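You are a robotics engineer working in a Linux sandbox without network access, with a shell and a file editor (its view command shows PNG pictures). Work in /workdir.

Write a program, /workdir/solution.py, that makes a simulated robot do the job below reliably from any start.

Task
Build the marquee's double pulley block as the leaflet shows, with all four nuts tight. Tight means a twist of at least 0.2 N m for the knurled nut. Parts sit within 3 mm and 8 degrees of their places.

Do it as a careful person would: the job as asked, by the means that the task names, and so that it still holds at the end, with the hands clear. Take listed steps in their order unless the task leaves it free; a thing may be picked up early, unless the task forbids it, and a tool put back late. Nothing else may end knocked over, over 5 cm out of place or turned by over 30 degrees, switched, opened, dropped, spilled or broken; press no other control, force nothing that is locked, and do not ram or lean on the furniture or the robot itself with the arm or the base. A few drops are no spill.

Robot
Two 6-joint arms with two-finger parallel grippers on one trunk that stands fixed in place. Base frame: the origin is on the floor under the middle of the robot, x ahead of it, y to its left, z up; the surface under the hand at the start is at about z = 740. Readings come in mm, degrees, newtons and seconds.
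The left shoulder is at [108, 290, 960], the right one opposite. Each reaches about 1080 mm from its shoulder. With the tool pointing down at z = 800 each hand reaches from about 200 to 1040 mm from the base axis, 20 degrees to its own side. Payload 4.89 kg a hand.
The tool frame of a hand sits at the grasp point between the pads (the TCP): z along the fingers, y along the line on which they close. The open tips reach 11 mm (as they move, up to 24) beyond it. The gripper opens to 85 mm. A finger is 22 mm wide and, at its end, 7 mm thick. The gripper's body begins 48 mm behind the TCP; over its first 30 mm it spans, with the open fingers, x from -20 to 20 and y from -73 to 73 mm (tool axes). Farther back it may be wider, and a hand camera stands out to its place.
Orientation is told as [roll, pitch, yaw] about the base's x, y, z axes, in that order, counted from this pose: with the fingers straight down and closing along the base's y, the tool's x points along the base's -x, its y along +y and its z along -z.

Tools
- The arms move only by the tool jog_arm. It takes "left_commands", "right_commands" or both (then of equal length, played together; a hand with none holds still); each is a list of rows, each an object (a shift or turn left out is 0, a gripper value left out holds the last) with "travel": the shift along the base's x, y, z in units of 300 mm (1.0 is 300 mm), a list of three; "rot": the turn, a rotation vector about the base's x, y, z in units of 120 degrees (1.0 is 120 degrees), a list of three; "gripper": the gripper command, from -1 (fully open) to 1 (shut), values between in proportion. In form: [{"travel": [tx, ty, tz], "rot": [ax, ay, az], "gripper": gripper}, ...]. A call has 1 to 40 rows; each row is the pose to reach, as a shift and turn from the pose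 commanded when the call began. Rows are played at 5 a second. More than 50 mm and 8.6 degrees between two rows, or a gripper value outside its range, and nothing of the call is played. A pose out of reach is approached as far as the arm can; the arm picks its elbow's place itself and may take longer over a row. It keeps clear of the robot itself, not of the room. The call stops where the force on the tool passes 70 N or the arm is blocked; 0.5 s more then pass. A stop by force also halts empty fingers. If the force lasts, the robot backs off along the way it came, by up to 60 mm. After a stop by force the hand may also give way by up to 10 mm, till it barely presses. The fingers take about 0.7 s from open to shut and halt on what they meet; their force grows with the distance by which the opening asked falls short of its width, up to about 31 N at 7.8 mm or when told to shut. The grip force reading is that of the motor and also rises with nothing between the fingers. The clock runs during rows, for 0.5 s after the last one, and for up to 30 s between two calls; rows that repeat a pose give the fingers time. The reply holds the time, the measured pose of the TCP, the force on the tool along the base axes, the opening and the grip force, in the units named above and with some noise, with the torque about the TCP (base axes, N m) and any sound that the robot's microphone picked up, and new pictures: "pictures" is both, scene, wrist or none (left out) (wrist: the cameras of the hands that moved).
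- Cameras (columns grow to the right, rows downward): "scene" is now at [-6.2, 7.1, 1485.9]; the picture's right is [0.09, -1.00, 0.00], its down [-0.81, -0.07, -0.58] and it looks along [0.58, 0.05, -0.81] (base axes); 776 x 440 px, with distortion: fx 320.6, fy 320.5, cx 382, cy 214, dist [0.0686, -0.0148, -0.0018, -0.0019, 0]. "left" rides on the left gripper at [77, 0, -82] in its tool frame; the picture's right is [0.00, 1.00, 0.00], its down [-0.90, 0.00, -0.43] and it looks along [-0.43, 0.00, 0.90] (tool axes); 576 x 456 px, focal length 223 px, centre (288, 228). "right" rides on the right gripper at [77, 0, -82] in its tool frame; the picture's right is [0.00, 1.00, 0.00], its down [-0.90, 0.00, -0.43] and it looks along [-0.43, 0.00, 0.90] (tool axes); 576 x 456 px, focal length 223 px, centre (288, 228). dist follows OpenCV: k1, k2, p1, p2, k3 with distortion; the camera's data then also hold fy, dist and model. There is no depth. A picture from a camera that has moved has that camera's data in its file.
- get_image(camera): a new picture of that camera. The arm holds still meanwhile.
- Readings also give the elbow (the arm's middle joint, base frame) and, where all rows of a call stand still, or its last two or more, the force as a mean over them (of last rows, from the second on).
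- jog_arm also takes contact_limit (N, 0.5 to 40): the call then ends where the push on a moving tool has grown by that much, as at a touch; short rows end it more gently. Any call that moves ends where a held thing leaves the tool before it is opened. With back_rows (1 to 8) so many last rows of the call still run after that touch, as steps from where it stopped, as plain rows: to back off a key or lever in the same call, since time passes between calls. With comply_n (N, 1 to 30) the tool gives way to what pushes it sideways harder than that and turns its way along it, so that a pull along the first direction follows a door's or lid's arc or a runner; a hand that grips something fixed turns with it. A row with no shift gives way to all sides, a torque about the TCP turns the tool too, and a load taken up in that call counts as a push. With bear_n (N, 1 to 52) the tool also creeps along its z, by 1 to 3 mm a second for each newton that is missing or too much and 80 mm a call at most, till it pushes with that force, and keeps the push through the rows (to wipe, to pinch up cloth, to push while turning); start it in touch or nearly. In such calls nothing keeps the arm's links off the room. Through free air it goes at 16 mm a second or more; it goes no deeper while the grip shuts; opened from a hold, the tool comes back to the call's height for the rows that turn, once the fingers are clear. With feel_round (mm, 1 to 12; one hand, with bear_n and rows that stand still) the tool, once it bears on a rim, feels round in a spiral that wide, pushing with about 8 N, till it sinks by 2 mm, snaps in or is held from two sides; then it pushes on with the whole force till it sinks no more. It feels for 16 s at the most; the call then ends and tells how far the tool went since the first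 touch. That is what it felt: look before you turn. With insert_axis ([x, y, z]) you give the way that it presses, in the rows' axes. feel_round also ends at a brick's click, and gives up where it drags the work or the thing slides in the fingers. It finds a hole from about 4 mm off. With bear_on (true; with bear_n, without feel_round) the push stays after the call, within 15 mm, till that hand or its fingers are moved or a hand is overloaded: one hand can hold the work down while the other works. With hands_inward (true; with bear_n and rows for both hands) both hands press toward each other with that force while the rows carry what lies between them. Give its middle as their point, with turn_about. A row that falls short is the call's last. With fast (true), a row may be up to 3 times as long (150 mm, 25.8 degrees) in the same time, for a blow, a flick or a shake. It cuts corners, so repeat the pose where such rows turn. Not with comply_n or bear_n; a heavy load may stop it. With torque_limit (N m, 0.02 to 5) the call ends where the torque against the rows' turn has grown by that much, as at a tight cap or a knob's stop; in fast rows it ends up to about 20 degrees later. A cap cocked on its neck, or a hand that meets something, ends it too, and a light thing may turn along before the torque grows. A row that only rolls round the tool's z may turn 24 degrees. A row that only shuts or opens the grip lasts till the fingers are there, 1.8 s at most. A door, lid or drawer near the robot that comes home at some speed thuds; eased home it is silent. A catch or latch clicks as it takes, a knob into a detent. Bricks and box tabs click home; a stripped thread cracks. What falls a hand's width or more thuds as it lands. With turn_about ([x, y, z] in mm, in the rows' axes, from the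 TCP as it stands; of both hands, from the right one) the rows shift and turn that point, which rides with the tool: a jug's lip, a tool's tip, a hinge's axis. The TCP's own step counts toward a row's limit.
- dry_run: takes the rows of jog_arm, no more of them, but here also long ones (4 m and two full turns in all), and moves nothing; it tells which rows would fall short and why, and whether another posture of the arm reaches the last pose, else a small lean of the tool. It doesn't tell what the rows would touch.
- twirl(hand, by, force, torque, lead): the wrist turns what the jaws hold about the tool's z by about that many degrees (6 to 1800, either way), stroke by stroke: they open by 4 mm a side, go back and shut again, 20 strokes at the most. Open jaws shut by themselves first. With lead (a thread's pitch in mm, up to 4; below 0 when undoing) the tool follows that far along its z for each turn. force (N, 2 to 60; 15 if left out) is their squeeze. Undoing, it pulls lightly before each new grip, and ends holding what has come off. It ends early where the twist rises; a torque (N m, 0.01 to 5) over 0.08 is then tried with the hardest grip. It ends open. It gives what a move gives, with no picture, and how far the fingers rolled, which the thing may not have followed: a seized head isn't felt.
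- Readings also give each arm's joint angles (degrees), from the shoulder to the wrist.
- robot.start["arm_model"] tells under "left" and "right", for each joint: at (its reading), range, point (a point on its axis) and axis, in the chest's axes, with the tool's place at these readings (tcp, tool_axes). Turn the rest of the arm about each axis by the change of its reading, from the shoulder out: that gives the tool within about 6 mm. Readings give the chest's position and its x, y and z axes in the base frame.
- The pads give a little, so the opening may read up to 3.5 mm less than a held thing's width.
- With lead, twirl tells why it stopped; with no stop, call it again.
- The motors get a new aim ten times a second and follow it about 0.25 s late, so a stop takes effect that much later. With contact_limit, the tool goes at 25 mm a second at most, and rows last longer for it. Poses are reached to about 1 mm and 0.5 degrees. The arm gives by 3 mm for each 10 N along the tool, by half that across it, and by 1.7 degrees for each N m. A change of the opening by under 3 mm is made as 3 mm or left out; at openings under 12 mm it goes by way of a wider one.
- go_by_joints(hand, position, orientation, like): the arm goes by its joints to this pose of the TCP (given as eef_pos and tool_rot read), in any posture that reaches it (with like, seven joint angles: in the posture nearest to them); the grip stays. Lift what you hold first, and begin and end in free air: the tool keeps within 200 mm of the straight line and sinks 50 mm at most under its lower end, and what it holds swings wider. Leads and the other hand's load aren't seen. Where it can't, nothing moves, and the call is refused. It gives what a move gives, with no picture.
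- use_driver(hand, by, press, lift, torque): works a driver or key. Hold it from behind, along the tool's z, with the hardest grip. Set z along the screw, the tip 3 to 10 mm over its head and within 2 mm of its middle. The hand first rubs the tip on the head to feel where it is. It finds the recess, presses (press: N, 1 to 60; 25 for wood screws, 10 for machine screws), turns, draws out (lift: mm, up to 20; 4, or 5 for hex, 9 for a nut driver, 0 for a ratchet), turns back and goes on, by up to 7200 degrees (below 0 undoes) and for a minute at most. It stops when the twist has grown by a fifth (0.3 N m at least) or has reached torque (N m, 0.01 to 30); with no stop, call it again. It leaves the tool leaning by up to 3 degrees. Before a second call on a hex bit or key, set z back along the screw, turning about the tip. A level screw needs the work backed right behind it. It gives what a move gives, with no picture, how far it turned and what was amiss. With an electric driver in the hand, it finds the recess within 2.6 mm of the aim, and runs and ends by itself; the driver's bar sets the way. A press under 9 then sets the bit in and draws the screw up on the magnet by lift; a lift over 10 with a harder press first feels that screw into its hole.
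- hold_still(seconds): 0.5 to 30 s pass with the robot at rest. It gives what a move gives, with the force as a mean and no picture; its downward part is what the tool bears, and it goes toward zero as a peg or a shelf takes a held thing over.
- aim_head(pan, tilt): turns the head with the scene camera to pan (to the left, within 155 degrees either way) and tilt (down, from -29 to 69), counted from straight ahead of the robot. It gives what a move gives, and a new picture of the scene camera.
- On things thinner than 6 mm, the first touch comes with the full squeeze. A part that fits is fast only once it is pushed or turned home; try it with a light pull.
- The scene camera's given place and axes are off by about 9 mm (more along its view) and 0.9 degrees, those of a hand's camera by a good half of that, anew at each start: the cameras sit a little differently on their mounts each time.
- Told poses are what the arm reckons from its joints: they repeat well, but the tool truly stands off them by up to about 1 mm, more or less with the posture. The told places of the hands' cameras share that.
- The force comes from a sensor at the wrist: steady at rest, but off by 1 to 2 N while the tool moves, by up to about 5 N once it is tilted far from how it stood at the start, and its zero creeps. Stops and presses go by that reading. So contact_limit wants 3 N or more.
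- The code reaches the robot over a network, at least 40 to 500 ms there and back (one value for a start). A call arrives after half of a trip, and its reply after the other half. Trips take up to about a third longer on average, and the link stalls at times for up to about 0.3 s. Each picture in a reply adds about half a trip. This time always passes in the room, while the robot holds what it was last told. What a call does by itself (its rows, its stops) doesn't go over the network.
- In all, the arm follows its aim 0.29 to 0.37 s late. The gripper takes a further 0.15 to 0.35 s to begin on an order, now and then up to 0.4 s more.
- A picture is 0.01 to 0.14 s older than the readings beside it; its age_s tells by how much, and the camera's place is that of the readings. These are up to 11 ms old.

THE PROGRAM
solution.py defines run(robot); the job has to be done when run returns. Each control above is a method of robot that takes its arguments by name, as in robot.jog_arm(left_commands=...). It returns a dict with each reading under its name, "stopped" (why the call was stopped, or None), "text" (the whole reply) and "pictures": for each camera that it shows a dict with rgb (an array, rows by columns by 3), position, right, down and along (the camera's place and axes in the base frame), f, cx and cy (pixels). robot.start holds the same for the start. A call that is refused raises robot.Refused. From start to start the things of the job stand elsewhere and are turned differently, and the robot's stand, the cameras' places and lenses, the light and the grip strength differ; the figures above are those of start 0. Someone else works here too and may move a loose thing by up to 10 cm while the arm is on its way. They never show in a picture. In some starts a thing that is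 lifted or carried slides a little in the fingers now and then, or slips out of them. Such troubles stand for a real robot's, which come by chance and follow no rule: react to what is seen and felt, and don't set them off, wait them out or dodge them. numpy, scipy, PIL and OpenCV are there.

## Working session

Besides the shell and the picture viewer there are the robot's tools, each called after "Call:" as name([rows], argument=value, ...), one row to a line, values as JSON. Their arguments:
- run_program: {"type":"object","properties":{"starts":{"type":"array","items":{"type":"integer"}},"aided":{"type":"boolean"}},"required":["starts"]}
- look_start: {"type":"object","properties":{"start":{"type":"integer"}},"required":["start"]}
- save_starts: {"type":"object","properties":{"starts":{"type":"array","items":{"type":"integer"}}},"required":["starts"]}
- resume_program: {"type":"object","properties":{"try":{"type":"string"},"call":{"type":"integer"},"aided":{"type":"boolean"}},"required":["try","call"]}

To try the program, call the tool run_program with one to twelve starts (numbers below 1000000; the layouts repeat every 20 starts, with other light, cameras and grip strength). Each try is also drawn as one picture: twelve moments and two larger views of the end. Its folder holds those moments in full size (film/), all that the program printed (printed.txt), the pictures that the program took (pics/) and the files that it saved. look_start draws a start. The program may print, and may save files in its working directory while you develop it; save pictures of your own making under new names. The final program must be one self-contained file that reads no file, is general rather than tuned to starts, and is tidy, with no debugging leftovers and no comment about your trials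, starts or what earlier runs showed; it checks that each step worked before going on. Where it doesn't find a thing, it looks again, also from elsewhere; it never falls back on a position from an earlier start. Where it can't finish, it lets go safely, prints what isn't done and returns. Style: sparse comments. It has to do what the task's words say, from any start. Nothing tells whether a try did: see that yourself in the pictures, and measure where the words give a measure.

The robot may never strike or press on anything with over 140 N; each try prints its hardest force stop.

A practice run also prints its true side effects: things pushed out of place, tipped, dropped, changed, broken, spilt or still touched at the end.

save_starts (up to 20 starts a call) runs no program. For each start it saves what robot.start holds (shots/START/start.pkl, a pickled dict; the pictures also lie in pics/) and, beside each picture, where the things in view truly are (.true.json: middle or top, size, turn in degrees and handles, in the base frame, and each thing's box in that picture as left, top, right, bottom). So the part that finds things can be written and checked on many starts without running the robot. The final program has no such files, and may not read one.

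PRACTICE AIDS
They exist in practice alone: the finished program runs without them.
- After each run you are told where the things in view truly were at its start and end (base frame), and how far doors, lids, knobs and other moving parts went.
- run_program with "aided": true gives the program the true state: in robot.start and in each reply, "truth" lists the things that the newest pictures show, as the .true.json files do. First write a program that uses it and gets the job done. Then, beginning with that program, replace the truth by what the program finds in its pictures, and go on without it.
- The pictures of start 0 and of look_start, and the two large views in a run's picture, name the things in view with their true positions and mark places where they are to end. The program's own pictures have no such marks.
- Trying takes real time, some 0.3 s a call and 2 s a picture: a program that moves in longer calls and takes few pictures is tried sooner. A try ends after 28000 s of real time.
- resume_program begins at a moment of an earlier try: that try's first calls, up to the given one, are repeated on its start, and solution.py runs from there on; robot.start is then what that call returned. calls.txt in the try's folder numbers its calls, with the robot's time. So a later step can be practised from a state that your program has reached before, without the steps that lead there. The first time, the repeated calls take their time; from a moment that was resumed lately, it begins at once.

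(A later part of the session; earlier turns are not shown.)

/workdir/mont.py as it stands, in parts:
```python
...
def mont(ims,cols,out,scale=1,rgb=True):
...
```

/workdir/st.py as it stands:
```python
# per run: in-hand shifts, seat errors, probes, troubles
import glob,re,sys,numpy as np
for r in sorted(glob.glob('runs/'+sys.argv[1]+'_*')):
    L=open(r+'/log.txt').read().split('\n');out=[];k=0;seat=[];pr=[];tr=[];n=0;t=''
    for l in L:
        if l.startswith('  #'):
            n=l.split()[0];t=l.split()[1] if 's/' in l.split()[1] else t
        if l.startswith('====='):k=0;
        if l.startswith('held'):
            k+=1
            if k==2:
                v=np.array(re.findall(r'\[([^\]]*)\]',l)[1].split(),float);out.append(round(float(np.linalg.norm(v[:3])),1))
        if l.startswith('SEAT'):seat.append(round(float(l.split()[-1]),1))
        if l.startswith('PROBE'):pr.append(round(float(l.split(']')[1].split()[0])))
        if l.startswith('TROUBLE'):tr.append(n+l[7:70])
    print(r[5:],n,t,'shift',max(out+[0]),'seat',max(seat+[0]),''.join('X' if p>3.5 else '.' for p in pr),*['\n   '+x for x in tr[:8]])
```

View /workdir/start0/pics/000_scene.png

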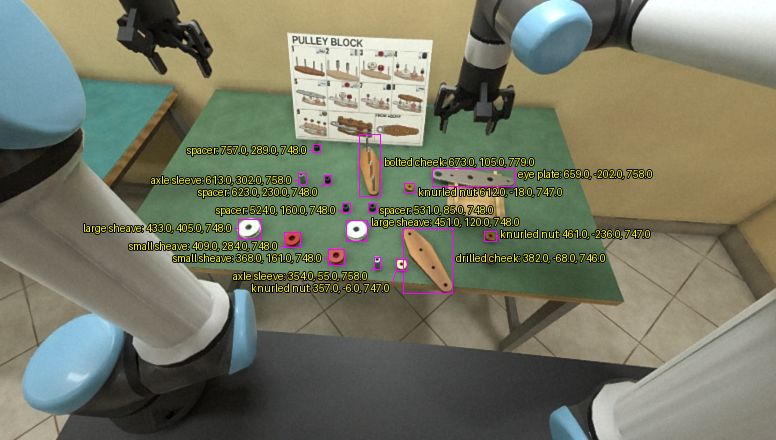

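```bash
cd /workdir && ls shots shots/0 shots/0/pics pics | head -80; cat sv.py tg.py exp.py exp2.py mont.py; python st.py 012; python st.py 011
```

```text
pics:
a.png
b.png
c.png
leaf.png
m.png
m0.png
m10.png

shots:
0
1
10
11
12
13
14
15
16
17
18
19
2
3
4
5
6
7
8
9

shots/0:
pics
start.pkl

shots/0/pics:
000_left.json
000_left.png
000_left.true.json
000_right.json
000_right.png
000_right.true.json
000_scene.json
000_scene.png
000_scene.true.json
# show views: sv.py run n n ... [s=scale] [c=half]
from off import *
o=dict(a.split('=') for a in sys.argv[1:] if '=' in a);ims=[];run=None
for a in sys.argv[1:]:
    if '=' in a:continue
    if '_' in a:run=a;continue
    v=run_views(run,[int(a)])[int(a)];b=v.bench
    T=[] if 'raw' in o else b.loose+[b.block]*bool(b.block)+([v.load] if v.load else [])
    im=crop(v,T,carry(v.tool,(0,0,float(o.get('z',30)))),int(o['c']),int(o.get('s',3))) if 'c' in o else draw(v,T,float(o.get('s',1)),False)
    im=im.copy();cv2.putText(im,f'{run} #{a}',(3,14),0,.5,(255,255,0));ims.append(im)
mont(ims,int(o.get('n',min(len(ims),max(1,1500//ims[0].shape[1])))),'/tmp/a.png')
# tightening phase: per gripped stroke: turn, Mz before/after, stop; true nut turns
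from off import *
for run in sys.argv[1:]:
    d='runs/'+run.replace('_','_start');L=open(d+'/log.txt').read()
    if '===== tighten' not in L:continue
    n0=int(L[L.index('===== tighten'):].split('#')[1].split()[0]);C=load_calls(d);last=None;prev={};line=''
    print('==',run)
    for n,name,kw,r in C:
        if name=='jog_arm':
            h='left' if 'left_commands' in kw else 'right'
            if n>=n0 and 'torque_limit' in kw:
                t=(last[h+'_tool_rot'][2]-r[h+'_tool_rot'][2]+20)%360-20
                line+=f" #{n}{h[0]} lim{kw['torque_limit']} {t:.0f}° {last[h+'_moment'][2]-r[h+'_moment'][2]:.2f}{'!' if r['stopped'] else ''}";g=r[h+'_gripper_force']
            last=r
        elif name=='get_image' and n>=n0:
            T=r.get('truth',[]);B=[t for t in T if t['name'].startswith('bolted')];s=''
            if B:
                M=inverse(frame(B[0]['centre'],B[0]['yaw']))
                now={int(np.argmin(abs(np.array(BOLTS)-26-carry(M,t['centre'])[0]))):t['yaw']-B[0]['yaw'] for t in T if t['name'].startswith('knur')}
                s=' '.join(f'nut{k}:{(prev[k]-now[k]+20)%360-20:.0f}' for k in now if k in prev and abs(wrap(prev[k]-now[k]))>3)+f" blk {B[0]['yaw']}";prev.update(now)
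            if line:print(line[:230],'|',s,f'g{g:.0f}');line=''
    print(line[:230])
# dev experiment: torque against true nut angle
b=builder;R=b.robot;L,Rr=b.arms
last={}
def note_wrap(arm):
    old=arm.note
    def note(r):
        last['r']=r;return old(r)
    arm.note=note
for a in b.arms:note_wrap(a)
def nut_yaw(k):
    T=last['r']['truth'];B=[t for t in T if t['name'].startswith(('bolted','drilled'))][0];M=inverse(frame(B['centre'],B['yaw']))
    for t in T:
        if t['name'].startswith('knur') and np.argmin(abs(np.array(BOLTS)-26-carry(M,t['centre'])[0]))==k:return t['yaw']-B['yaw'],B['yaw'],B['centre'][:2]
    return np.nan,B['yaw'],B['centre'][:2]
tot={}
def rep(arm,k,tag):
    y,by,c=nut_yaw(k);p,t=tot.get(k,(y,0));t+=(p-y+40)%360-40;tot[k]=(y,t)
    log('X',tag,'nut',t,'Mz',arm.moment[2],'F',arm.force,'w',arm.width,'blk',by,c,'!' if arm.stopped else '')
def goto(arm,k,holder):
    nut=[p for p in b.bench.block.parts if p.kind is NUT and p.pose[0,3]==BOLTS[k]][0]
    solids=b.bench.solids(but=b.bench.block)+[Boxes(holder.pose,hand_boxes(holder.width))]
    first,length=b.stroke(arm,b.nut_grasp(nut),solids,180)
    b.move(arm,arm.twisted(b.nut_grasp(nut,20),first),width=NUT_OPEN);b.nut_gap(arm,nut)
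    arm.lower(arm.twisted(b.nut_grasp(nut),first),6)
    ms=[]
    for _ in range(3):arm.note(R.hold_still(seconds=0.5));ms.append(arm.moment[2])
    log('X zero',ms);rep(arm,k,'open')
    return nut,first
exec(open('/workdir/exp2.py').read())
holder=b.hold_end(3);holder.grip(0)
nut,first=goto(Rr,1,holder)
Rr.grip(0);rep(Rr,1,'grip')
for s in range(2):
    for i in range(14):
        Rr.roll(10,0,step=5);rep(Rr,1,f'{s}.{i}')
    Rr.roll(-140,NUT_OPEN);rep(Rr,1,'open')
for s in range(3):
    Rr.grip(0);Rr.roll(72,0,step=24);rep(Rr,1,'fast');Rr.roll(-72,NUT_OPEN)
for s in range(2):
    r=Rr.note(R.twirl(hand='right',by=120,force=60,torque=0.4));rep(Rr,1,'twirl')
b.bench.block.parts.pop()
import cv2,numpy as np,pickle
def mont(ims,cols,out,scale=1,rgb=True):
    ims=[cv2.resize(i,None,fx=scale,fy=scale,interpolation=cv2.INTER_CUBIC if scale>1 else cv2.INTER_AREA) for i in ims]
    h=max(i.shape[0] for i in ims);w=max(i.shape[1] for i in ims)
    rows=(len(ims)+cols-1)//cols
    M=np.zeros((rows*h,cols*w,3),np.uint8)
    for k,i in enumerate(ims):
        if i.ndim==2:i=np.dstack([i]*3)
        M[k//cols*h:k//cols*h+i.shape[0],k%cols*w:k%cols*w+i.shape[1]]=i
    cv2.imwrite(out,M[...,::-1] if rgb else M)
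012_start21 #504 1194s/2652 shift 1.2 seat 0.9 ..................... 
   #114 the spacer slid in the fingers 
   #374 the block isn't where it was
012_start24 #569 878s/1148 shift 0.2 seat 0.5 . 
   #38 the left hand was stopped on its way (stopped in row 4 (left h 
   #123 no axle sleeve is to be seen 
   #208 no axle sleeve is to be seen 
   #268 no axle sleeve is to be seen 
   #328 no axle sleeve is to be seen 
   #388 no axle sleeve is to be seen 
   #448 no axle sleeve is to be seen 
   #508 no axle sleeve is to be seen
012_start26 #490 1270s/3261 shift 0.5 seat 1.3 ...........XX.......XX... 
   #351 the block isn't where it was
012_start28 #740 1500s/3090 shift 1.4 seat 0.9 ..................... 
   #109 the spacer slid in the fingers 
   #134 the spacer slid in the fingers 
   #159 the spacer slid in the fingers 
   #181 the spacer isn't on its seat 
   #197 the spacer slid in the fingers 
   #240 the spacer slid in the fingers 
   #347 the spacer slid in the fingers 
   #503 the knurled nut slid in the fingers
012_start33 #491 1065s/2724 shift 0.7 seat 1.4 .............XX........ 
   #304 the nut isn't to be seen on its bolt 
   #389 the block isn't where it was 
   #412 the block isn't where it was
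012_start35 #739 1752s/4969 shift 0.7 seat 1.2 ...XX....X.............. 
   #209 the left hand was stopped on its way (stopped in row 4 (left h 
   #277 the spacer slid in the fingers 
   #400 the nut isn't to be seen on its bolt 
   #430 the block isn't where it was 
   #474 the block isn't where it was 
   #532 a nut doesn't get tight 
   #538 the block isn't where it was 
   #624 a nut doesn't get tight
011_start21 #249 485s/610 shift 0.8 seat 0.7 .......X... 
   #124 the spacer is no longer where it was seen 
   #178 the block isn't where it was 
   #188 the block isn't where it was 
   #198 the block isn't where it was 
   #208 the block isn't where it was 
   #218 the block isn't where it was 
   #228 the block isn't where it was 
   #238 the block isn't where it was
011_start24 #233 390s/555 shift 0.6 seat 1.0 .......... 
   #162 the block isn't where it was 
   #172 the block isn't where it was 
   #182 the block isn't where it was 
   #192 the block isn't where it was 
   #202 the block isn't where it was 
   #212 the block isn't where it was 
   #222 the block isn't where it was 
   #232 the block isn't where it was
011_start26 #245 524s/633 shift 0.5 seat 0.7 ......X.... 
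   #68 the large sheave is no longer where it was seen 
   #174 the block isn't where it was 
   #184 the block isn't where it was 
   #194 the block isn't where it was 
   #204 the block isn't where it was 
   #214 the block isn't where it was 
   #224 the block isn't where it was 
   #234 the block isn't where it was
011_start28 #240 412s/580 shift 1.0 seat 1.1 .....XX..... 
   #169 the block isn't where it was 
   #179 the block isn't where it was 
   #189 the block isn't where it was 
   #199 the block isn't where it was 
   #209 the block isn't where it was 
   #219 the block isn't where it was 
   #229 the block isn't where it was 
   #239 the block isn't where it was
011_start30 #259 465s/624 shift 0.4 seat 0.8 .......... 
   #85 the large sheave isn't on its seat 
   #98 the left hand was stopped on its way (stopped in row 6 (left h 
   #188 the block isn't where it was 
   #198 the block isn't where it was 
   #208 the block isn't where it was 
   #218 the block isn't where it was 
   #228 the block isn't where it was 
   #238 the block isn't where it was
011_start33 #281 466s/637 shift 0.5 seat 0.7 .......... 
   #210 the block isn't where it was 
   #220 the block isn't where it was 
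   #230 the block isn't where it was 
   #240 the block isn't where it was 
   #250 the block isn't where it was 
   #260 the block isn't where it was 
   #270 the block isn't where it was 
   #280 the block isn't where it was
011_start35 #242 398s/550 shift 2.5 seat 1.0 .......... 
   #86 the small sheave is no longer where it was seen 
   #171 the block isn't where it was 
   #181 the block isn't where it was 
   #191 the block isn't where it was 
   #201 the block isn't where it was 
   #211 the block isn't where it was 
   #221 the block isn't where it was 
   #231 the block isn't where it was
011_start37 #510 964s/1206 shift 0.1 seat 0.6 . 
   #56 the axle sleeve doesn't sit in the fingers as it should 
   #149 no axle sleeve is to be seen 
   #209 no axle sleeve is to be seen 
   #269 no axle sleeve is to be seen 
   #329 no axle sleeve is to be seen 
   #389 no axle sleeve is to be seen 
   #449 no axle sleeve is to be seen 
   #509 no axle sleeve is to be seen
```

```bash
cd /workdir && cat > /tmp/lf.py <<'E'
import cv2,numpy as np,sys
sys.path.insert(0,'/workdir')
from mont import mont
from scipy import ndimage
ims=[]
for s in range(20):
    im=cv2.imread(f'shots/{s}/pics/000_scene.png')
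    h=cv2.cvtColor(im,cv2.COLOR_BGR2HSV)
    g=cv2.cvtColor(im,cv2.COLOR_BGR2GRAY).astype(np.float32)
    tex=cv2.blur(np.minimum(abs(cv2.Laplacian(cv2.GaussianBlur(g,(0,0),.8),-1)),10),(130,95))
    tex[135:]=0;tex[:45]=0
    y,x=np.unravel_index(tex.argmax(),tex.shape)
    im=np.pad(im,((80,80),(80,80),(0,0)))
    ims.append(im[y+80-62:y+80+62,x+80-80:x+80+80])
mont(ims,5,'/tmp/a.png',scale=2.4,rgb=False)
E
python /tmp/lf.py
```

```text
(no output)
```

View /tmp/a.png

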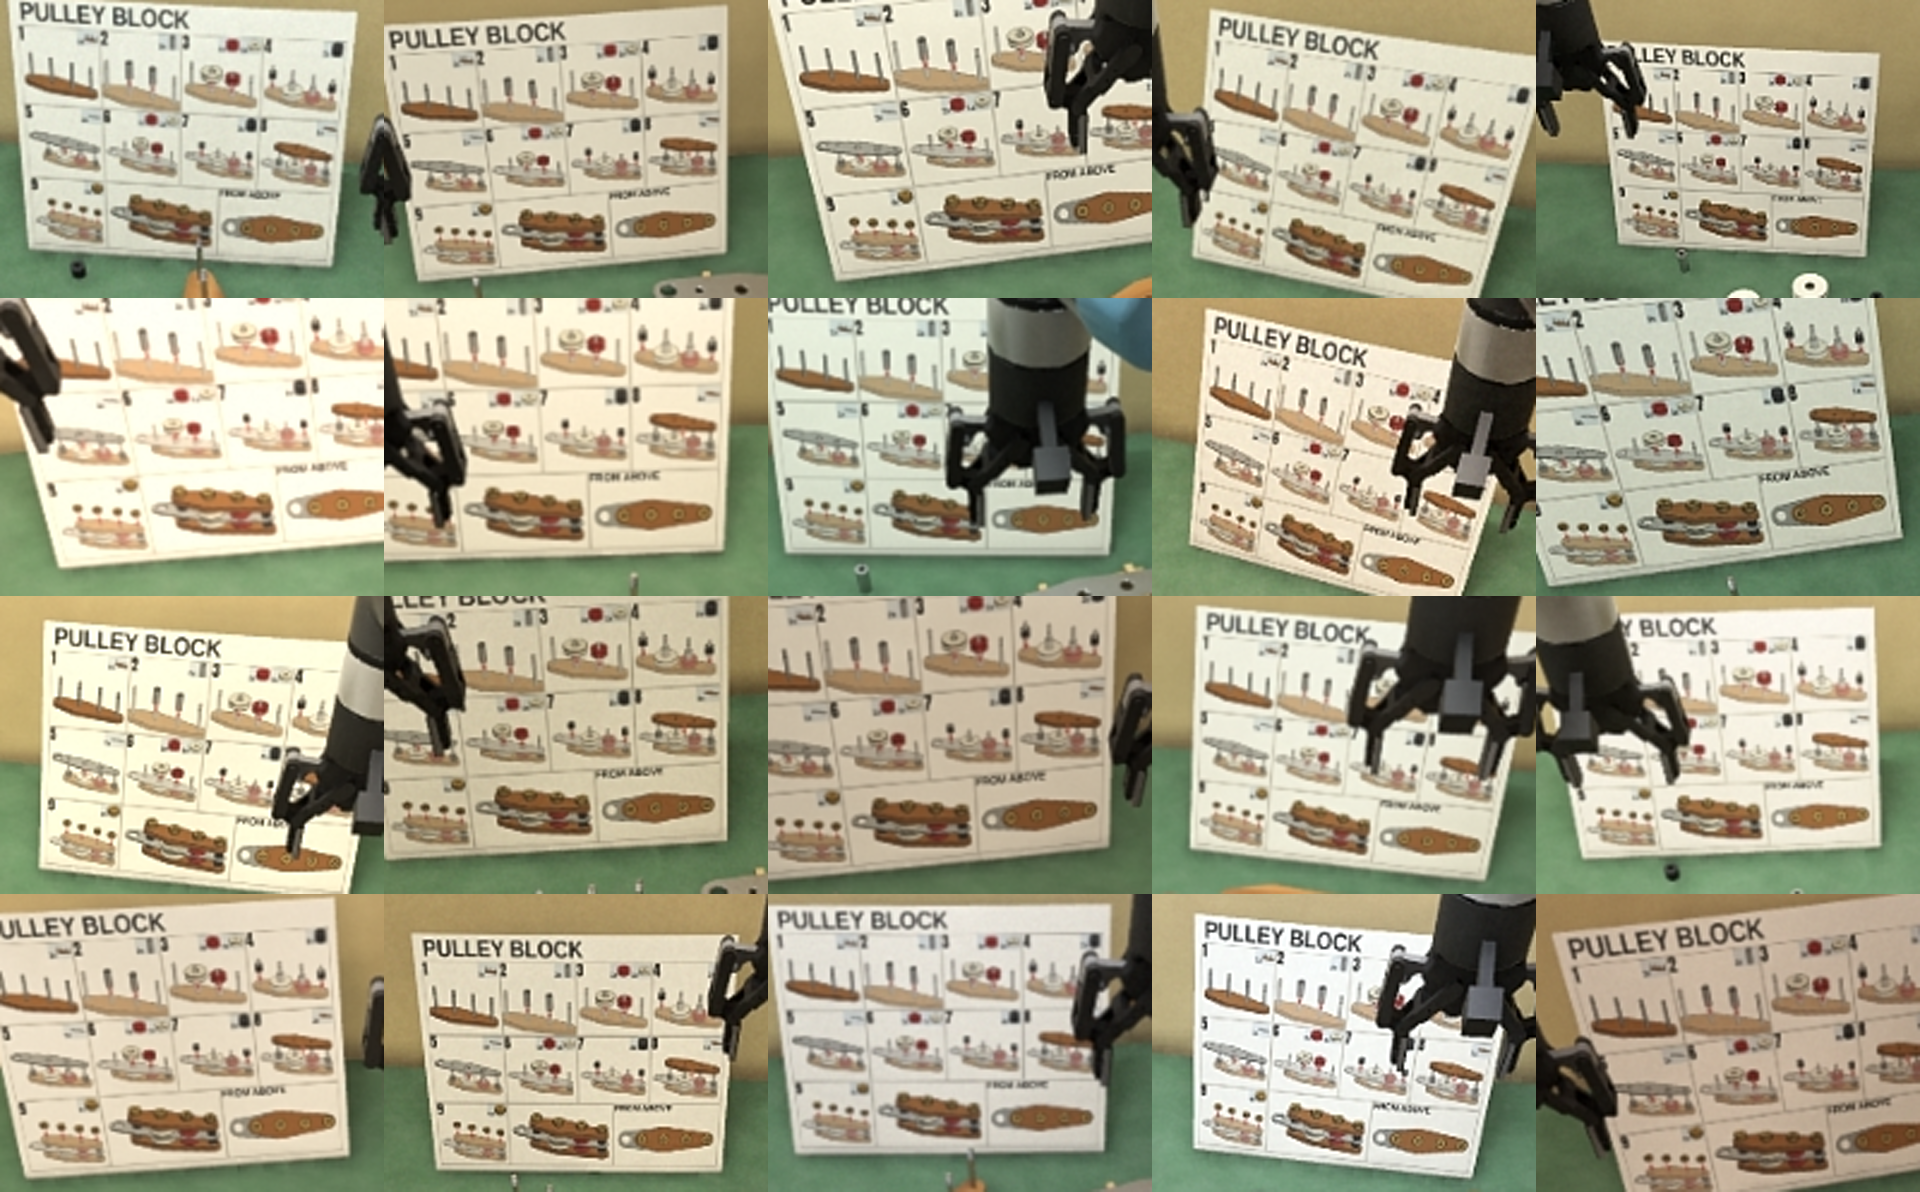

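View /workdir/pics/leaf.png

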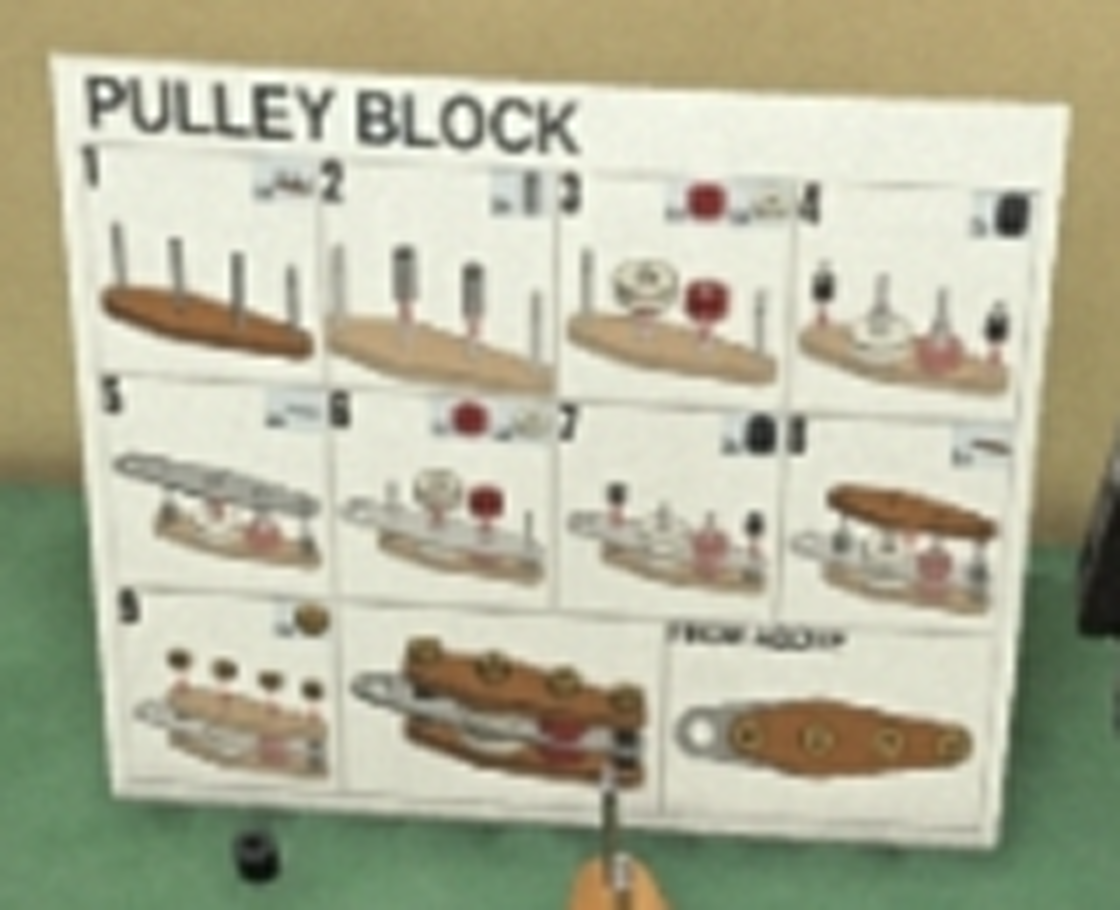

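```bash
cd /workdir && ./lg 012_24 28 42 260; echo; ./lg 012_35 203 222 200; echo; ./lg 011_30 94 108 200; echo; ./lg 011_37 48 60 200
```

```text
 #28 pic left
 #29 67s/99 l 16 -0,-0,0.1 -> 514.3,70.6,900.2 0.2,0,76 F -0.14,0.1,0.2 M -0.08,-0.05,0.02 w 85.1 0 
 #30 pic left
CAL left [ 0.52 3.37 7.39 -0.01 -0.59 -0.28] 739.94 15
STOCK leaflet (([806.68, 127.97]), (-0.04), 217)
===== axle sleeve [ 0. 0. 12.]
plans [(11.1, 'left', ([760.62, 219.91, 739.94])), (11.1, 'left', ([472.65, 349.63, 739.94]))]
 #31 86s/129 l 12 -41.5,279,-30.1 -> 472.1,349.4,870.3 0.2,-0.1,10.2 F -0.06,0.42,0.34 M 0.03,-0.01,0.02 w 46.4 0 
 #32 pic left
found axle sleeve [472.26 348.86 739.94 -0. 0. -0. ] 0.93 1.0
 #33 89s/133 l 5 -0.3,-0.7,-61.4 -> 472.4,349.4,808.8 0.2,-0.1,10.2 F 0.55,0.04,0.36 M 0,0.01,0 w 26.5 0 
 #34 pic left
found axle sleeve [472.56 348.82 739.94 0. -0. -0. ] 0.92 1.0
 #35 91s/136 l 7 0.3,-0.2,-24 -> 472.7,348.9,784.9 -0.2,0.1,9.9 F 0.01,0.09,0.53 M -0.04,-0.05,0.03 w 26.5 0 
 #36 93s/138 l 3 0,0,0 -> 472.7,348.9,785 -0.2,0.1,9.9 F -0.18,0.09,0.78 M -0.01,-0.08,0.02 w 16.0 44 
 #37 pic left
held [ -0.07 0.11 -45.06 0.21 -0.08 -9.9 ] + [-0.25 0.13 0. 0. -0. 0. ] q 0.58 0.72
 #38 95s/142 l 17 112.9,-330.7,102.4 -> 480.2,327.5,871.4 0,0.2,9.4 F -0.1,0,0.4 M -0.01,-0.01,-0.02 w 0.0 32 STOP 4 : the held thing left the tool 
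TROUBLE the left hand was stopped on its way (STOP 4 : the held thing left the tool; the commanded pose is now the measured one)
 #39 96s/143 l 3 0,0,0 -> 480.3,327.3,871.4 -0.1,0.2,9.4 F -0.07,0.2,0.3 M -0.06,0,0 w 0.0 32 
 #40 98s/145 l 3 0,0,0 -> 480.3,327.3,871.4 -0.1,0.2,9.4 F -0.08,0.19,0.29 M -0.01,0.01,0 w 10.1 0 
===== axle sleeve [ 0. 0. 12.]
 #41 100s/147 l 10 104.8,-309.2,-1.4 -> 584.9,17.9,870 0.2,0,-25.6 F 0.16,-0.37,0.44 M -0.07,0,0.01 w 85.1 0 
 #42 pic left
block [585.02 18.01 739.49] -86.43 q 0.98 0.84
GAP [ 0. -0. 13.3 -0. 0. -0. ] 0.41 0.77
GAP [ 0. -0. 14.65 -0. 0. 0. ] 0.43 0.77

 #203 pic left
found spacer [512.88 -73.59 739.83 -0. 0. -0. ] 0.97 1.0
 #204 368s/546 l 5 0,-0.1,-79.3 -> 512.9,-73.2,790.7 -0.1,0.2,-39.8 F -0.02,-0.69,-0.19 M 0.1,-0.11,0.01 w 29.6 0 
 #205 pic left
found spacer [512.81 -73.28 739.83 -0. 0. 0. ] 0.98 1.0
 #206 370s/548 l 7 -0.1,0.2,-24 -> 513,-73.8,766.5 -0.1,0.2,-39.7 F 0.48,-0.56,-0.38 M 0.09,0.07,0.01 w 29.6 0 
 #207 372s/550 l 3 0,0,0 -> 513,-73.7,766.5 -0.1,0.2,-40.2 F 0.41,-0.71,-0.3 M 0.14,0.03,0.02 w 19.6 21 
 #208 pic left
held [ -0.33 0.24 -26.67 0.03 -0.23 40.2 ] + [ 0.35 -0.16 0. -0. 0. -0. ] q 0.98 0.72
 #209 373s/553 l 19 190,247.6,102 -> 512.9,-73.1,858 -0.1,0.1,-40.2 F -0.2,-0.6,-0.7 M 0.1,-0.04,-0.02 w 0.0 17 STOP 4 : the held thing left the tool 
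TROUBLE the left hand was stopped on its way (STOP 4 : the held thing left the tool; the commanded pose is now the measured one)
 #210 374s/554 l 3 0,0,0 -> 512.8,-73,858.2 -0.1,0.2,-40.2 F -0.15,-0.64,-0.7 M 0.12,-0.04,-0.02 w 0.0 17 
 #211 376s/555 l 3 0,0,0 -> 512.8,-73.1,858.2 -0.1,0.2,-40.2 F -0.16,-0.68,-0.72 M 0.14,-0.05,-0.02 w 10.0 0 
 #212 377s/557 l 3 0,0,11.9 -> 512.7,-73.2,869.6 -0.1,0.2,-40.2 F -0.11,-0.54,-0.73 M 0.1,0.01,-0.01 w 10.0 0 
===== spacer [-55. 0. 32.7]
 #213 380s/560 l 10 190.1,247.5,0.1 -> 702.5,174.2,869.5 0.1,0,-9.8 F -0.02,-0.34,-0.56 M 0.13,-0.05,-0.01 w 84.8 0 
 #214 pic left
block [652.04 194.48 739.15] 158.47 q 0.77 0.87
GAP [ 0. -0. 0.99 0. 0. -0. ] 0.36 0.78
GAP [ 0.01 -0.01 24.46 0. 0. -0. ] 0.37 0.9
 #215 383s/563 l 9 0.1,0.1,0.1 -> 702.6,174.2,869.7 0,-0.1,-59.7 F -0.07,-0.8,-0.62 M 0.11,-0.01,-0.01 w 85.2 0 
 #216 pic left
block [651.84 194.58 739.2 ] 158.44 q 0.8 0.96
GAP [ 0. 0. -3.12 -0. 0. -0. ] 0.47 0.78
GAP [ 0.01 -0. 16.19 0. 0. 0. ] 0.48 0.87
 #217 387s/568 l 16 0.1,0.1,0.1 -> 703.2,174,870.1 0.2,0,40 F 0.24,-0.9,-0.5 M 0.15,0.06,-0.01 w 85.2 0 
 #218 pic left
block [651.51 194.6 739.71] 158.55 q 0.8 0.99
GAP [ 0.01 -0. 10.67 0. -0. -0. ] 0.31 0.8
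GAP [ 0.01 -0.01 14.23 -0. -0. 0. ] 0.4 0.8
 #219 390s/572 l 10 -160.2,-247.3,20 -> 542.9,-73.2,890.3 -0.1,0,-0.2 F -0.26,-0.68,-0.23 M 0.04,0.03,-0.01 w 84.8 0 
 #220 pic left
plans [(5.3, 'left', ([508.27, -68.61, 739.83]))]
 #221 393s/577 l 8 -34.6,4.4,-20.1 -> 508.1,-68.5,870 -0.2,-0.1,-39.8 F -0.12,-0.81,-0.19 M 0.13,-0.06,-0.01 w 50.1 0 
 #222 pic left
found spacer [507.88 -68.27 739.83 -0. 0. 0. ] 0.98 1.0

 #94 pic left
found small sheave [762.93 389.48 739.81 0. 0. 0. ] 0.98 1.0
 #95 197s/300 l 7 -0,-0.4,-24 -> 763.1,390,764.5 -0.2,-0.1,10.1 F -0.31,0.66,0.52 M -0.08,-0.06,0.01 w 49.6 0 
 #96 200s/304 l 3 0,0,0 -> 763.1,389.9,764.7 0.1,-0.1,10.1 F -0.48,0.55,0.57 M -0.09,-0.09,0.02 w 40.0 34 
 #97 pic left
held [ -0.28 -0.43 -24.89 -0.11 0.09 -10.1 ] + [-0.23 0.4 -0. -0. 0. 0. ] q 0.94 0.8
 #98 202s/307 l 17 -185,-186,101.6 -> 744.3,370.3,870.4 0.2,-0.3,8.4 F -0.3,0.9,0.2 M -0.11,-0.02,0.01 w 3.2 2 STOP 6 : the held thing left the tool 
TROUBLE the left hand was stopped on its way (STOP 6 : the held thing left the tool; the commanded pose is now the measured one)
 #99 203s/308 l 3 0,0,0 -> 744.2,370.1,870.1 0.1,-0.2,8.4 F -0.23,0.8,-0.02 M -0.09,-0.03,0 w 0.0 25 
 #100 205s/310 l 3 0,0,0 -> 744.2,370.1,870.1 0.1,-0.2,8.4 F -0.25,0.82,0 M -0.1,-0.03,0 w 10.0 0 
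===== small sheave [57. 0. 12.]
 #101 207s/311 l 8 -166.6,-166.4,-0.3 -> 577.4,204,870.2 -0.1,-0.4,-9 F -0.51,0.17,0.08 M -0.09,0.01,0.01 w 84.8 0 
 #102 pic left
block [634.09 208.23 739.86] -175.54 q 0.87 1.0
GAP [-0.12 0.12 4.42 0. 0. -0. ] 0.28 0.78
GAP [-1.39 0.09 17.22 -0. -0. -0. ] 0.42 0.95
 #103 211s/315 l 9 0.1,-0,-0.1 -> 577.6,204.1,870.1 0.1,-0.1,-58.8 F -0.42,0.59,-0.01 M -0.1,-0.05,0.01 w 84.8 0 
 #104 pic left
block [634.31 208.26 739.79] -175.5 q 0.84 0.88
GAP [-0.43 0.5 10.27 -0. -0. -0. ] 0.21 0.8
GAP [-1.03 1.3 15.74 -0. -0. -0. ] 0.37 0.85
 #105 215s/319 l 16 0,-0.1,-0 -> 577.6,204,870.3 0,-0.2,40.9 F -0.16,0.81,0.01 M -0.12,0.01,0.01 w 84.8 0 
 #106 pic left
block [634.33 208.28 739.77] -175.61 q 0.88 1.0
GAP [-0.72 0.08 7.26 -0. -0. -0. ] 0.24 0.77
GAP [-0.96 -0.71 18.45 0. -0. -0. ] 0.52 0.93
plans [(6.4, 'left', ([399.01, 188.16, 739.82]))]
 #107 219s/322 l 10 -178.6,-15.7,-0.1 -> 399.5,188.3,870.1 0.1,-0.1,-20 F -0.36,0.67,-0.06 M -0.07,-0.01,0 w 70.0 0 
 #108 pic left
found small sheave [399.27 188.06 739.82 -0. 0. 0. ] 0.98 1.0

 #48 pic left
found axle sleeve [620.96 430.54 739.96 -0. 0. -0. ] 0.98 1.0
 #49 127s/216 l 5 -0,0.4,-61.2 -> 620.8,430.5,808.3 -0.1,0.2,10.1 F 0.14,0.31,0.31 M -0.03,-0.06,0.01 w 25.5 0 
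 #50 pic left
found axle sleeve [620.93 430.5 739.96 0. -0. -0. ] 1.0 1.0
 #51 130s/220 l 7 0,-0,-23.9 -> 620.8,430.5,784.9 -0.1,0.2,10.1 F -0.29,0.14,0.51 M 0.01,-0.04,0.01 w 25.5 0 
 #52 132s/223 l 3 0,0,0 -> 620.8,430.5,785 -0.1,0.2,10.1 F -0.28,0.09,0.59 M -0.05,-0.03,0.01 w 15.9 27 
 #53 pic left
held [ 0.29 0.05 -45.04 0.12 -0.19 -10.1 ] + [ 0.45 0.04 -0. 0. 0. -0. ] q 0.91 0.72
 #54 137s/231 l 20 106.1,-399.6,101.7 -> 727.4,30.4,886.5 0,0.1,-21.8 F 0.46,0.23,0.39 M -0.12,0.03,0 w 0.0 22 STOP 20 : the held thing left the tool ['heard: thud']
 #55 138s/234 l 3 -0.1,0.1,-17 -> 727.2,30,869.3 0,0.1,-21.8 F -0.22,0.06,0.75 M 0.01,-0.08,0.02 w 0.0 22 
 #56 pic left
held [ 0.74 0.01 -45.04 0.12 -0.19 -10.1 ] + [ 0. 0. 0. 0. -0. -0.] q 0.0 0.0
TROUBLE the axle sleeve doesn't sit in the fingers as it should
 #57 140s/236 l 3 0,0,0 -> 727.2,30,869.5 0,0.1,-21.8 F -0.42,-0.02,0.99 M 0.02,-0.05,0.02 w 0.0 22 
 #58 142s/237 l 3 0,0,0 -> 727.2,30,869.5 0,0.1,-21.8 F -0.43,-0.03,1.03 M 0.02,-0.08,0.01 w 9.9 0 
 #59 144s/238 l 3 0,0,0.5 -> 727.2,30,869.5 0,0.1,-21.8 F -0.45,-0.04,1 M 0.03,-0.08,0.01 w 9.9 0 
===== axle sleeve [57. 0. 12.]
 #60 pic left
block [678.74 60.77 739.23] -32.07 q 0.88 0.89
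GAP [-0. 0. 0.38 -0. -0. -0. ] 0.32 0.78
GAP [ 0. 0. 27.69 -0. -0. -0. ] 0.43 1.0
```

```bash
cd /workdir && ./lg 013_35 | grep '^X' | cut -c1-120; python tg.py 012_26 012_21
```

```text
X zero [(0.0), (0.01), (0.01)]
X open nut 0.0 Mz 0.01 F [-0.11 0.3 -0.41] w 35.6 blk 90.0 [640.0, 138.0] 
X grip nut 0.0 Mz 0.02 F [-0.62 -0.56 -0.22] w 25.6 blk 90.0 [641.0, 138.0] 
X 0.0 nut 9.0 Mz 0.04 F [ 0.5 0.1 -0.5] w 25.6 blk 90.0 [641.0, 138.0] 
X 0.1 nut 19.0 Mz 0.04 F [-0.1 0.5 -0.3] w 25.6 blk 90.0 [641.0, 138.0] 
X 0.2 nut 29.0 Mz 0.02 F [ 0.6 0.2 -0.3] w 25.6 blk 90.0 [641.0, 138.0] 
X 0.3 nut 39.0 Mz 0.02 F [ 0.7 0. -0.5] w 25.6 blk 90.0 [641.0, 138.0] 
X 0.4 nut 50.0 Mz 0.02 F [ 1. -0.1 -0.1] w 25.6 blk 90.0 [641.0, 138.0] 
X 0.5 nut 60.0 Mz 0.03 F [ 0.7 -0.2 -0.4] w 25.6 blk 90.0 [641.0, 138.0] 
X 0.6 nut 69.0 Mz 0.03 F [ 0.4 -0.2 -0.7] w 25.6 blk 90.0 [641.0, 138.0] 
X 0.7 nut 79.0 Mz 0.04 F [ 1. -0.6 -0.8] w 25.6 blk 90.0 [640.0, 138.0] 
X 0.8 nut 89.0 Mz 0.03 F [ 0.5 -0.6 -1. ] w 25.6 blk 90.0 [640.0, 138.0] 
X 0.9 nut 99.0 Mz 0.04 F [ 0.7 0.1 -0.8] w 25.6 blk 90.0 [640.0, 138.0] 
X 0.10 nut 109.0 Mz 0.05 F [ 0.7 -0.4 -0.4] w 25.6 blk 90.0 [640.0, 138.0] 
X 0.11 nut 120.0 Mz 0.07 F [ 0.1 -0.1 -0.2] w 25.6 blk 90.0 [640.0, 138.0] 
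X 0.12 nut 129.0 Mz 0.1 F [ 0.7 0.2 -0.6] w 25.6 blk 90.0 [640.0, 138.0] 
X 0.13 nut 139.0 Mz 0.15 F [ 0. -2.9 -0.9] w 25.6 blk 90.0 [640.0, 138.0] 
X open nut 139.0 Mz 0.0 F [ 0. -0.1 -0.7] w 35.6 blk 90.0 [640.0, 138.0] 
X 1.0 nut 148.0 Mz 0.15 F [ 0.4 -0.1 -0.2] w 26.0 blk 90.0 [640.0, 138.0] 
X 1.1 nut 151.0 Mz 0.18 F [-0.6 -3. -0.6] w 25.6 blk 90.0 [640.0, 138.0] 
X 1.2 nut 158.0 Mz 0.19 F [-0.4 -3.1 -0.4] w 25.6 blk 90.0 [640.0, 138.0] 
X 1.3 nut 167.0 Mz 0.11 F [-0.4 -2.7 -2.3] w 25.6 blk 90.0 [640.0, 138.0] 
X 1.4 nut 174.0 Mz 0.24 F [-0.4 -1.1 -3. ] w 25.6 blk 89.0 [640.0, 138.0] 
X 1.5 nut 178.0 Mz 0.17 F [-0.3 -0.6 -4.2] w 26.0 blk 89.0 [640.0, 138.0] 
X 1.6 nut 179.0 Mz 0.12 F [ 0. 0.4 -3.4] w 25.6 blk 89.0 [640.0, 137.0] 
X 1.7 nut 180.0 Mz 0.18 F [-0.3 2.9 -4.2] w 25.6 blk 89.0 [639.0, 137.0] 
X 1.8 nut 180.0 Mz 0.15 F [ 0.1 0.6 -3.6] w 26.0 blk 89.0 [639.0, 137.0] 
X 1.9 nut 181.0 Mz 0.19 F [ 0.5 -0.1 -3.7] w 25.6 blk 89.0 [639.0, 137.0] 
X 1.10 nut 181.0 Mz 0.14 F [ 0.4 0.1 -3.7] w 26.0 blk 88.0 [639.0, 137.0] 
X 1.11 nut 182.0 Mz 0.08 F [ 1. -0.8 -3.6] w 25.6 blk 88.0 [638.0, 137.0] 
X 1.12 nut 184.0 Mz 0.24 F [-0.1 -2.1 -3. ] w 25.6 blk 88.0 [638.0, 137.0] 
X 1.13 nut 183.0 Mz 0.15 F [ 1.5 -3.3 -3.1] w 26.0 blk 87.0 [637.0, 138.0] 
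X open nut 183.0 Mz 0.02 F [ 0.2 0. -0.9] w 35.6 blk 87.0 [637.0, 138.0] 
X fast nut 183.0 Mz 0.12 F [-2.1 0.6 -0.8] w 25.6 blk 88.0 [639.0, 137.0] 
X fast nut 183.0 Mz 0.1 F [-0.7 -0.3 -0.7] w 25.6 blk 89.0 [639.0, 137.0] 
X fast nut 183.0 Mz 0.06 F [ 0.4 -0.2 -2.7] w 25.6 blk 89.0 [640.0, 137.0] 
X twirl nut 183.0 Mz 0.02 F [ 0.45 0.02 -1.53] w 38.7 blk 87.0 [637.0, 136.0] 
X twirl nut 183.0 Mz 0.0 F [-0.17 -0.13 -2.59] w 39.6 blk 86.0 [635.0, 136.0] 
== 012_26
 #435r lim0.32 220° -0.08 #437r lim0.32 220° -0.12 #439r lim0.28 6° 0.05! #441r lim0.25 5° 0.10! | nut1:156 blk 89.0 g29
 #447r lim0.32 240° -0.02 #449r lim0.32 240° -0.12 #451r lim0.28 11° 0.09! #453r lim0.25 12° 0.12! | nut0:37 blk 89.0 g29
 #468l lim0.32 230° 0.03 #470l lim0.32 230° -0.09 #472l lim0.28 58° 0.10! #474l lim0.25 10° 0.10! | nut2:94 blk 87.0 g29
 #480l lim0.32 240° -0.09 #482l lim0.32 89° 0.11! #484l lim0.25 10° 0.04!
== 012_21
 #459r lim0.32 180° -0.10 #461r lim0.32 61° 0.28! #463r lim0.25 3° 0.27! | nut1:229 blk 90.0 g45
 #469r lim0.32 202° 0.30! #471r lim0.25 1° 0.26! |  blk 90.0 g45
 #487l lim0.32 170° 0.28! #489l lim0.25 10° 0.14! | nut2:167 blk 90.0 g44
 #496l lim0.32 191° 0.30! #498l lim0.25 4° 0.31!
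```

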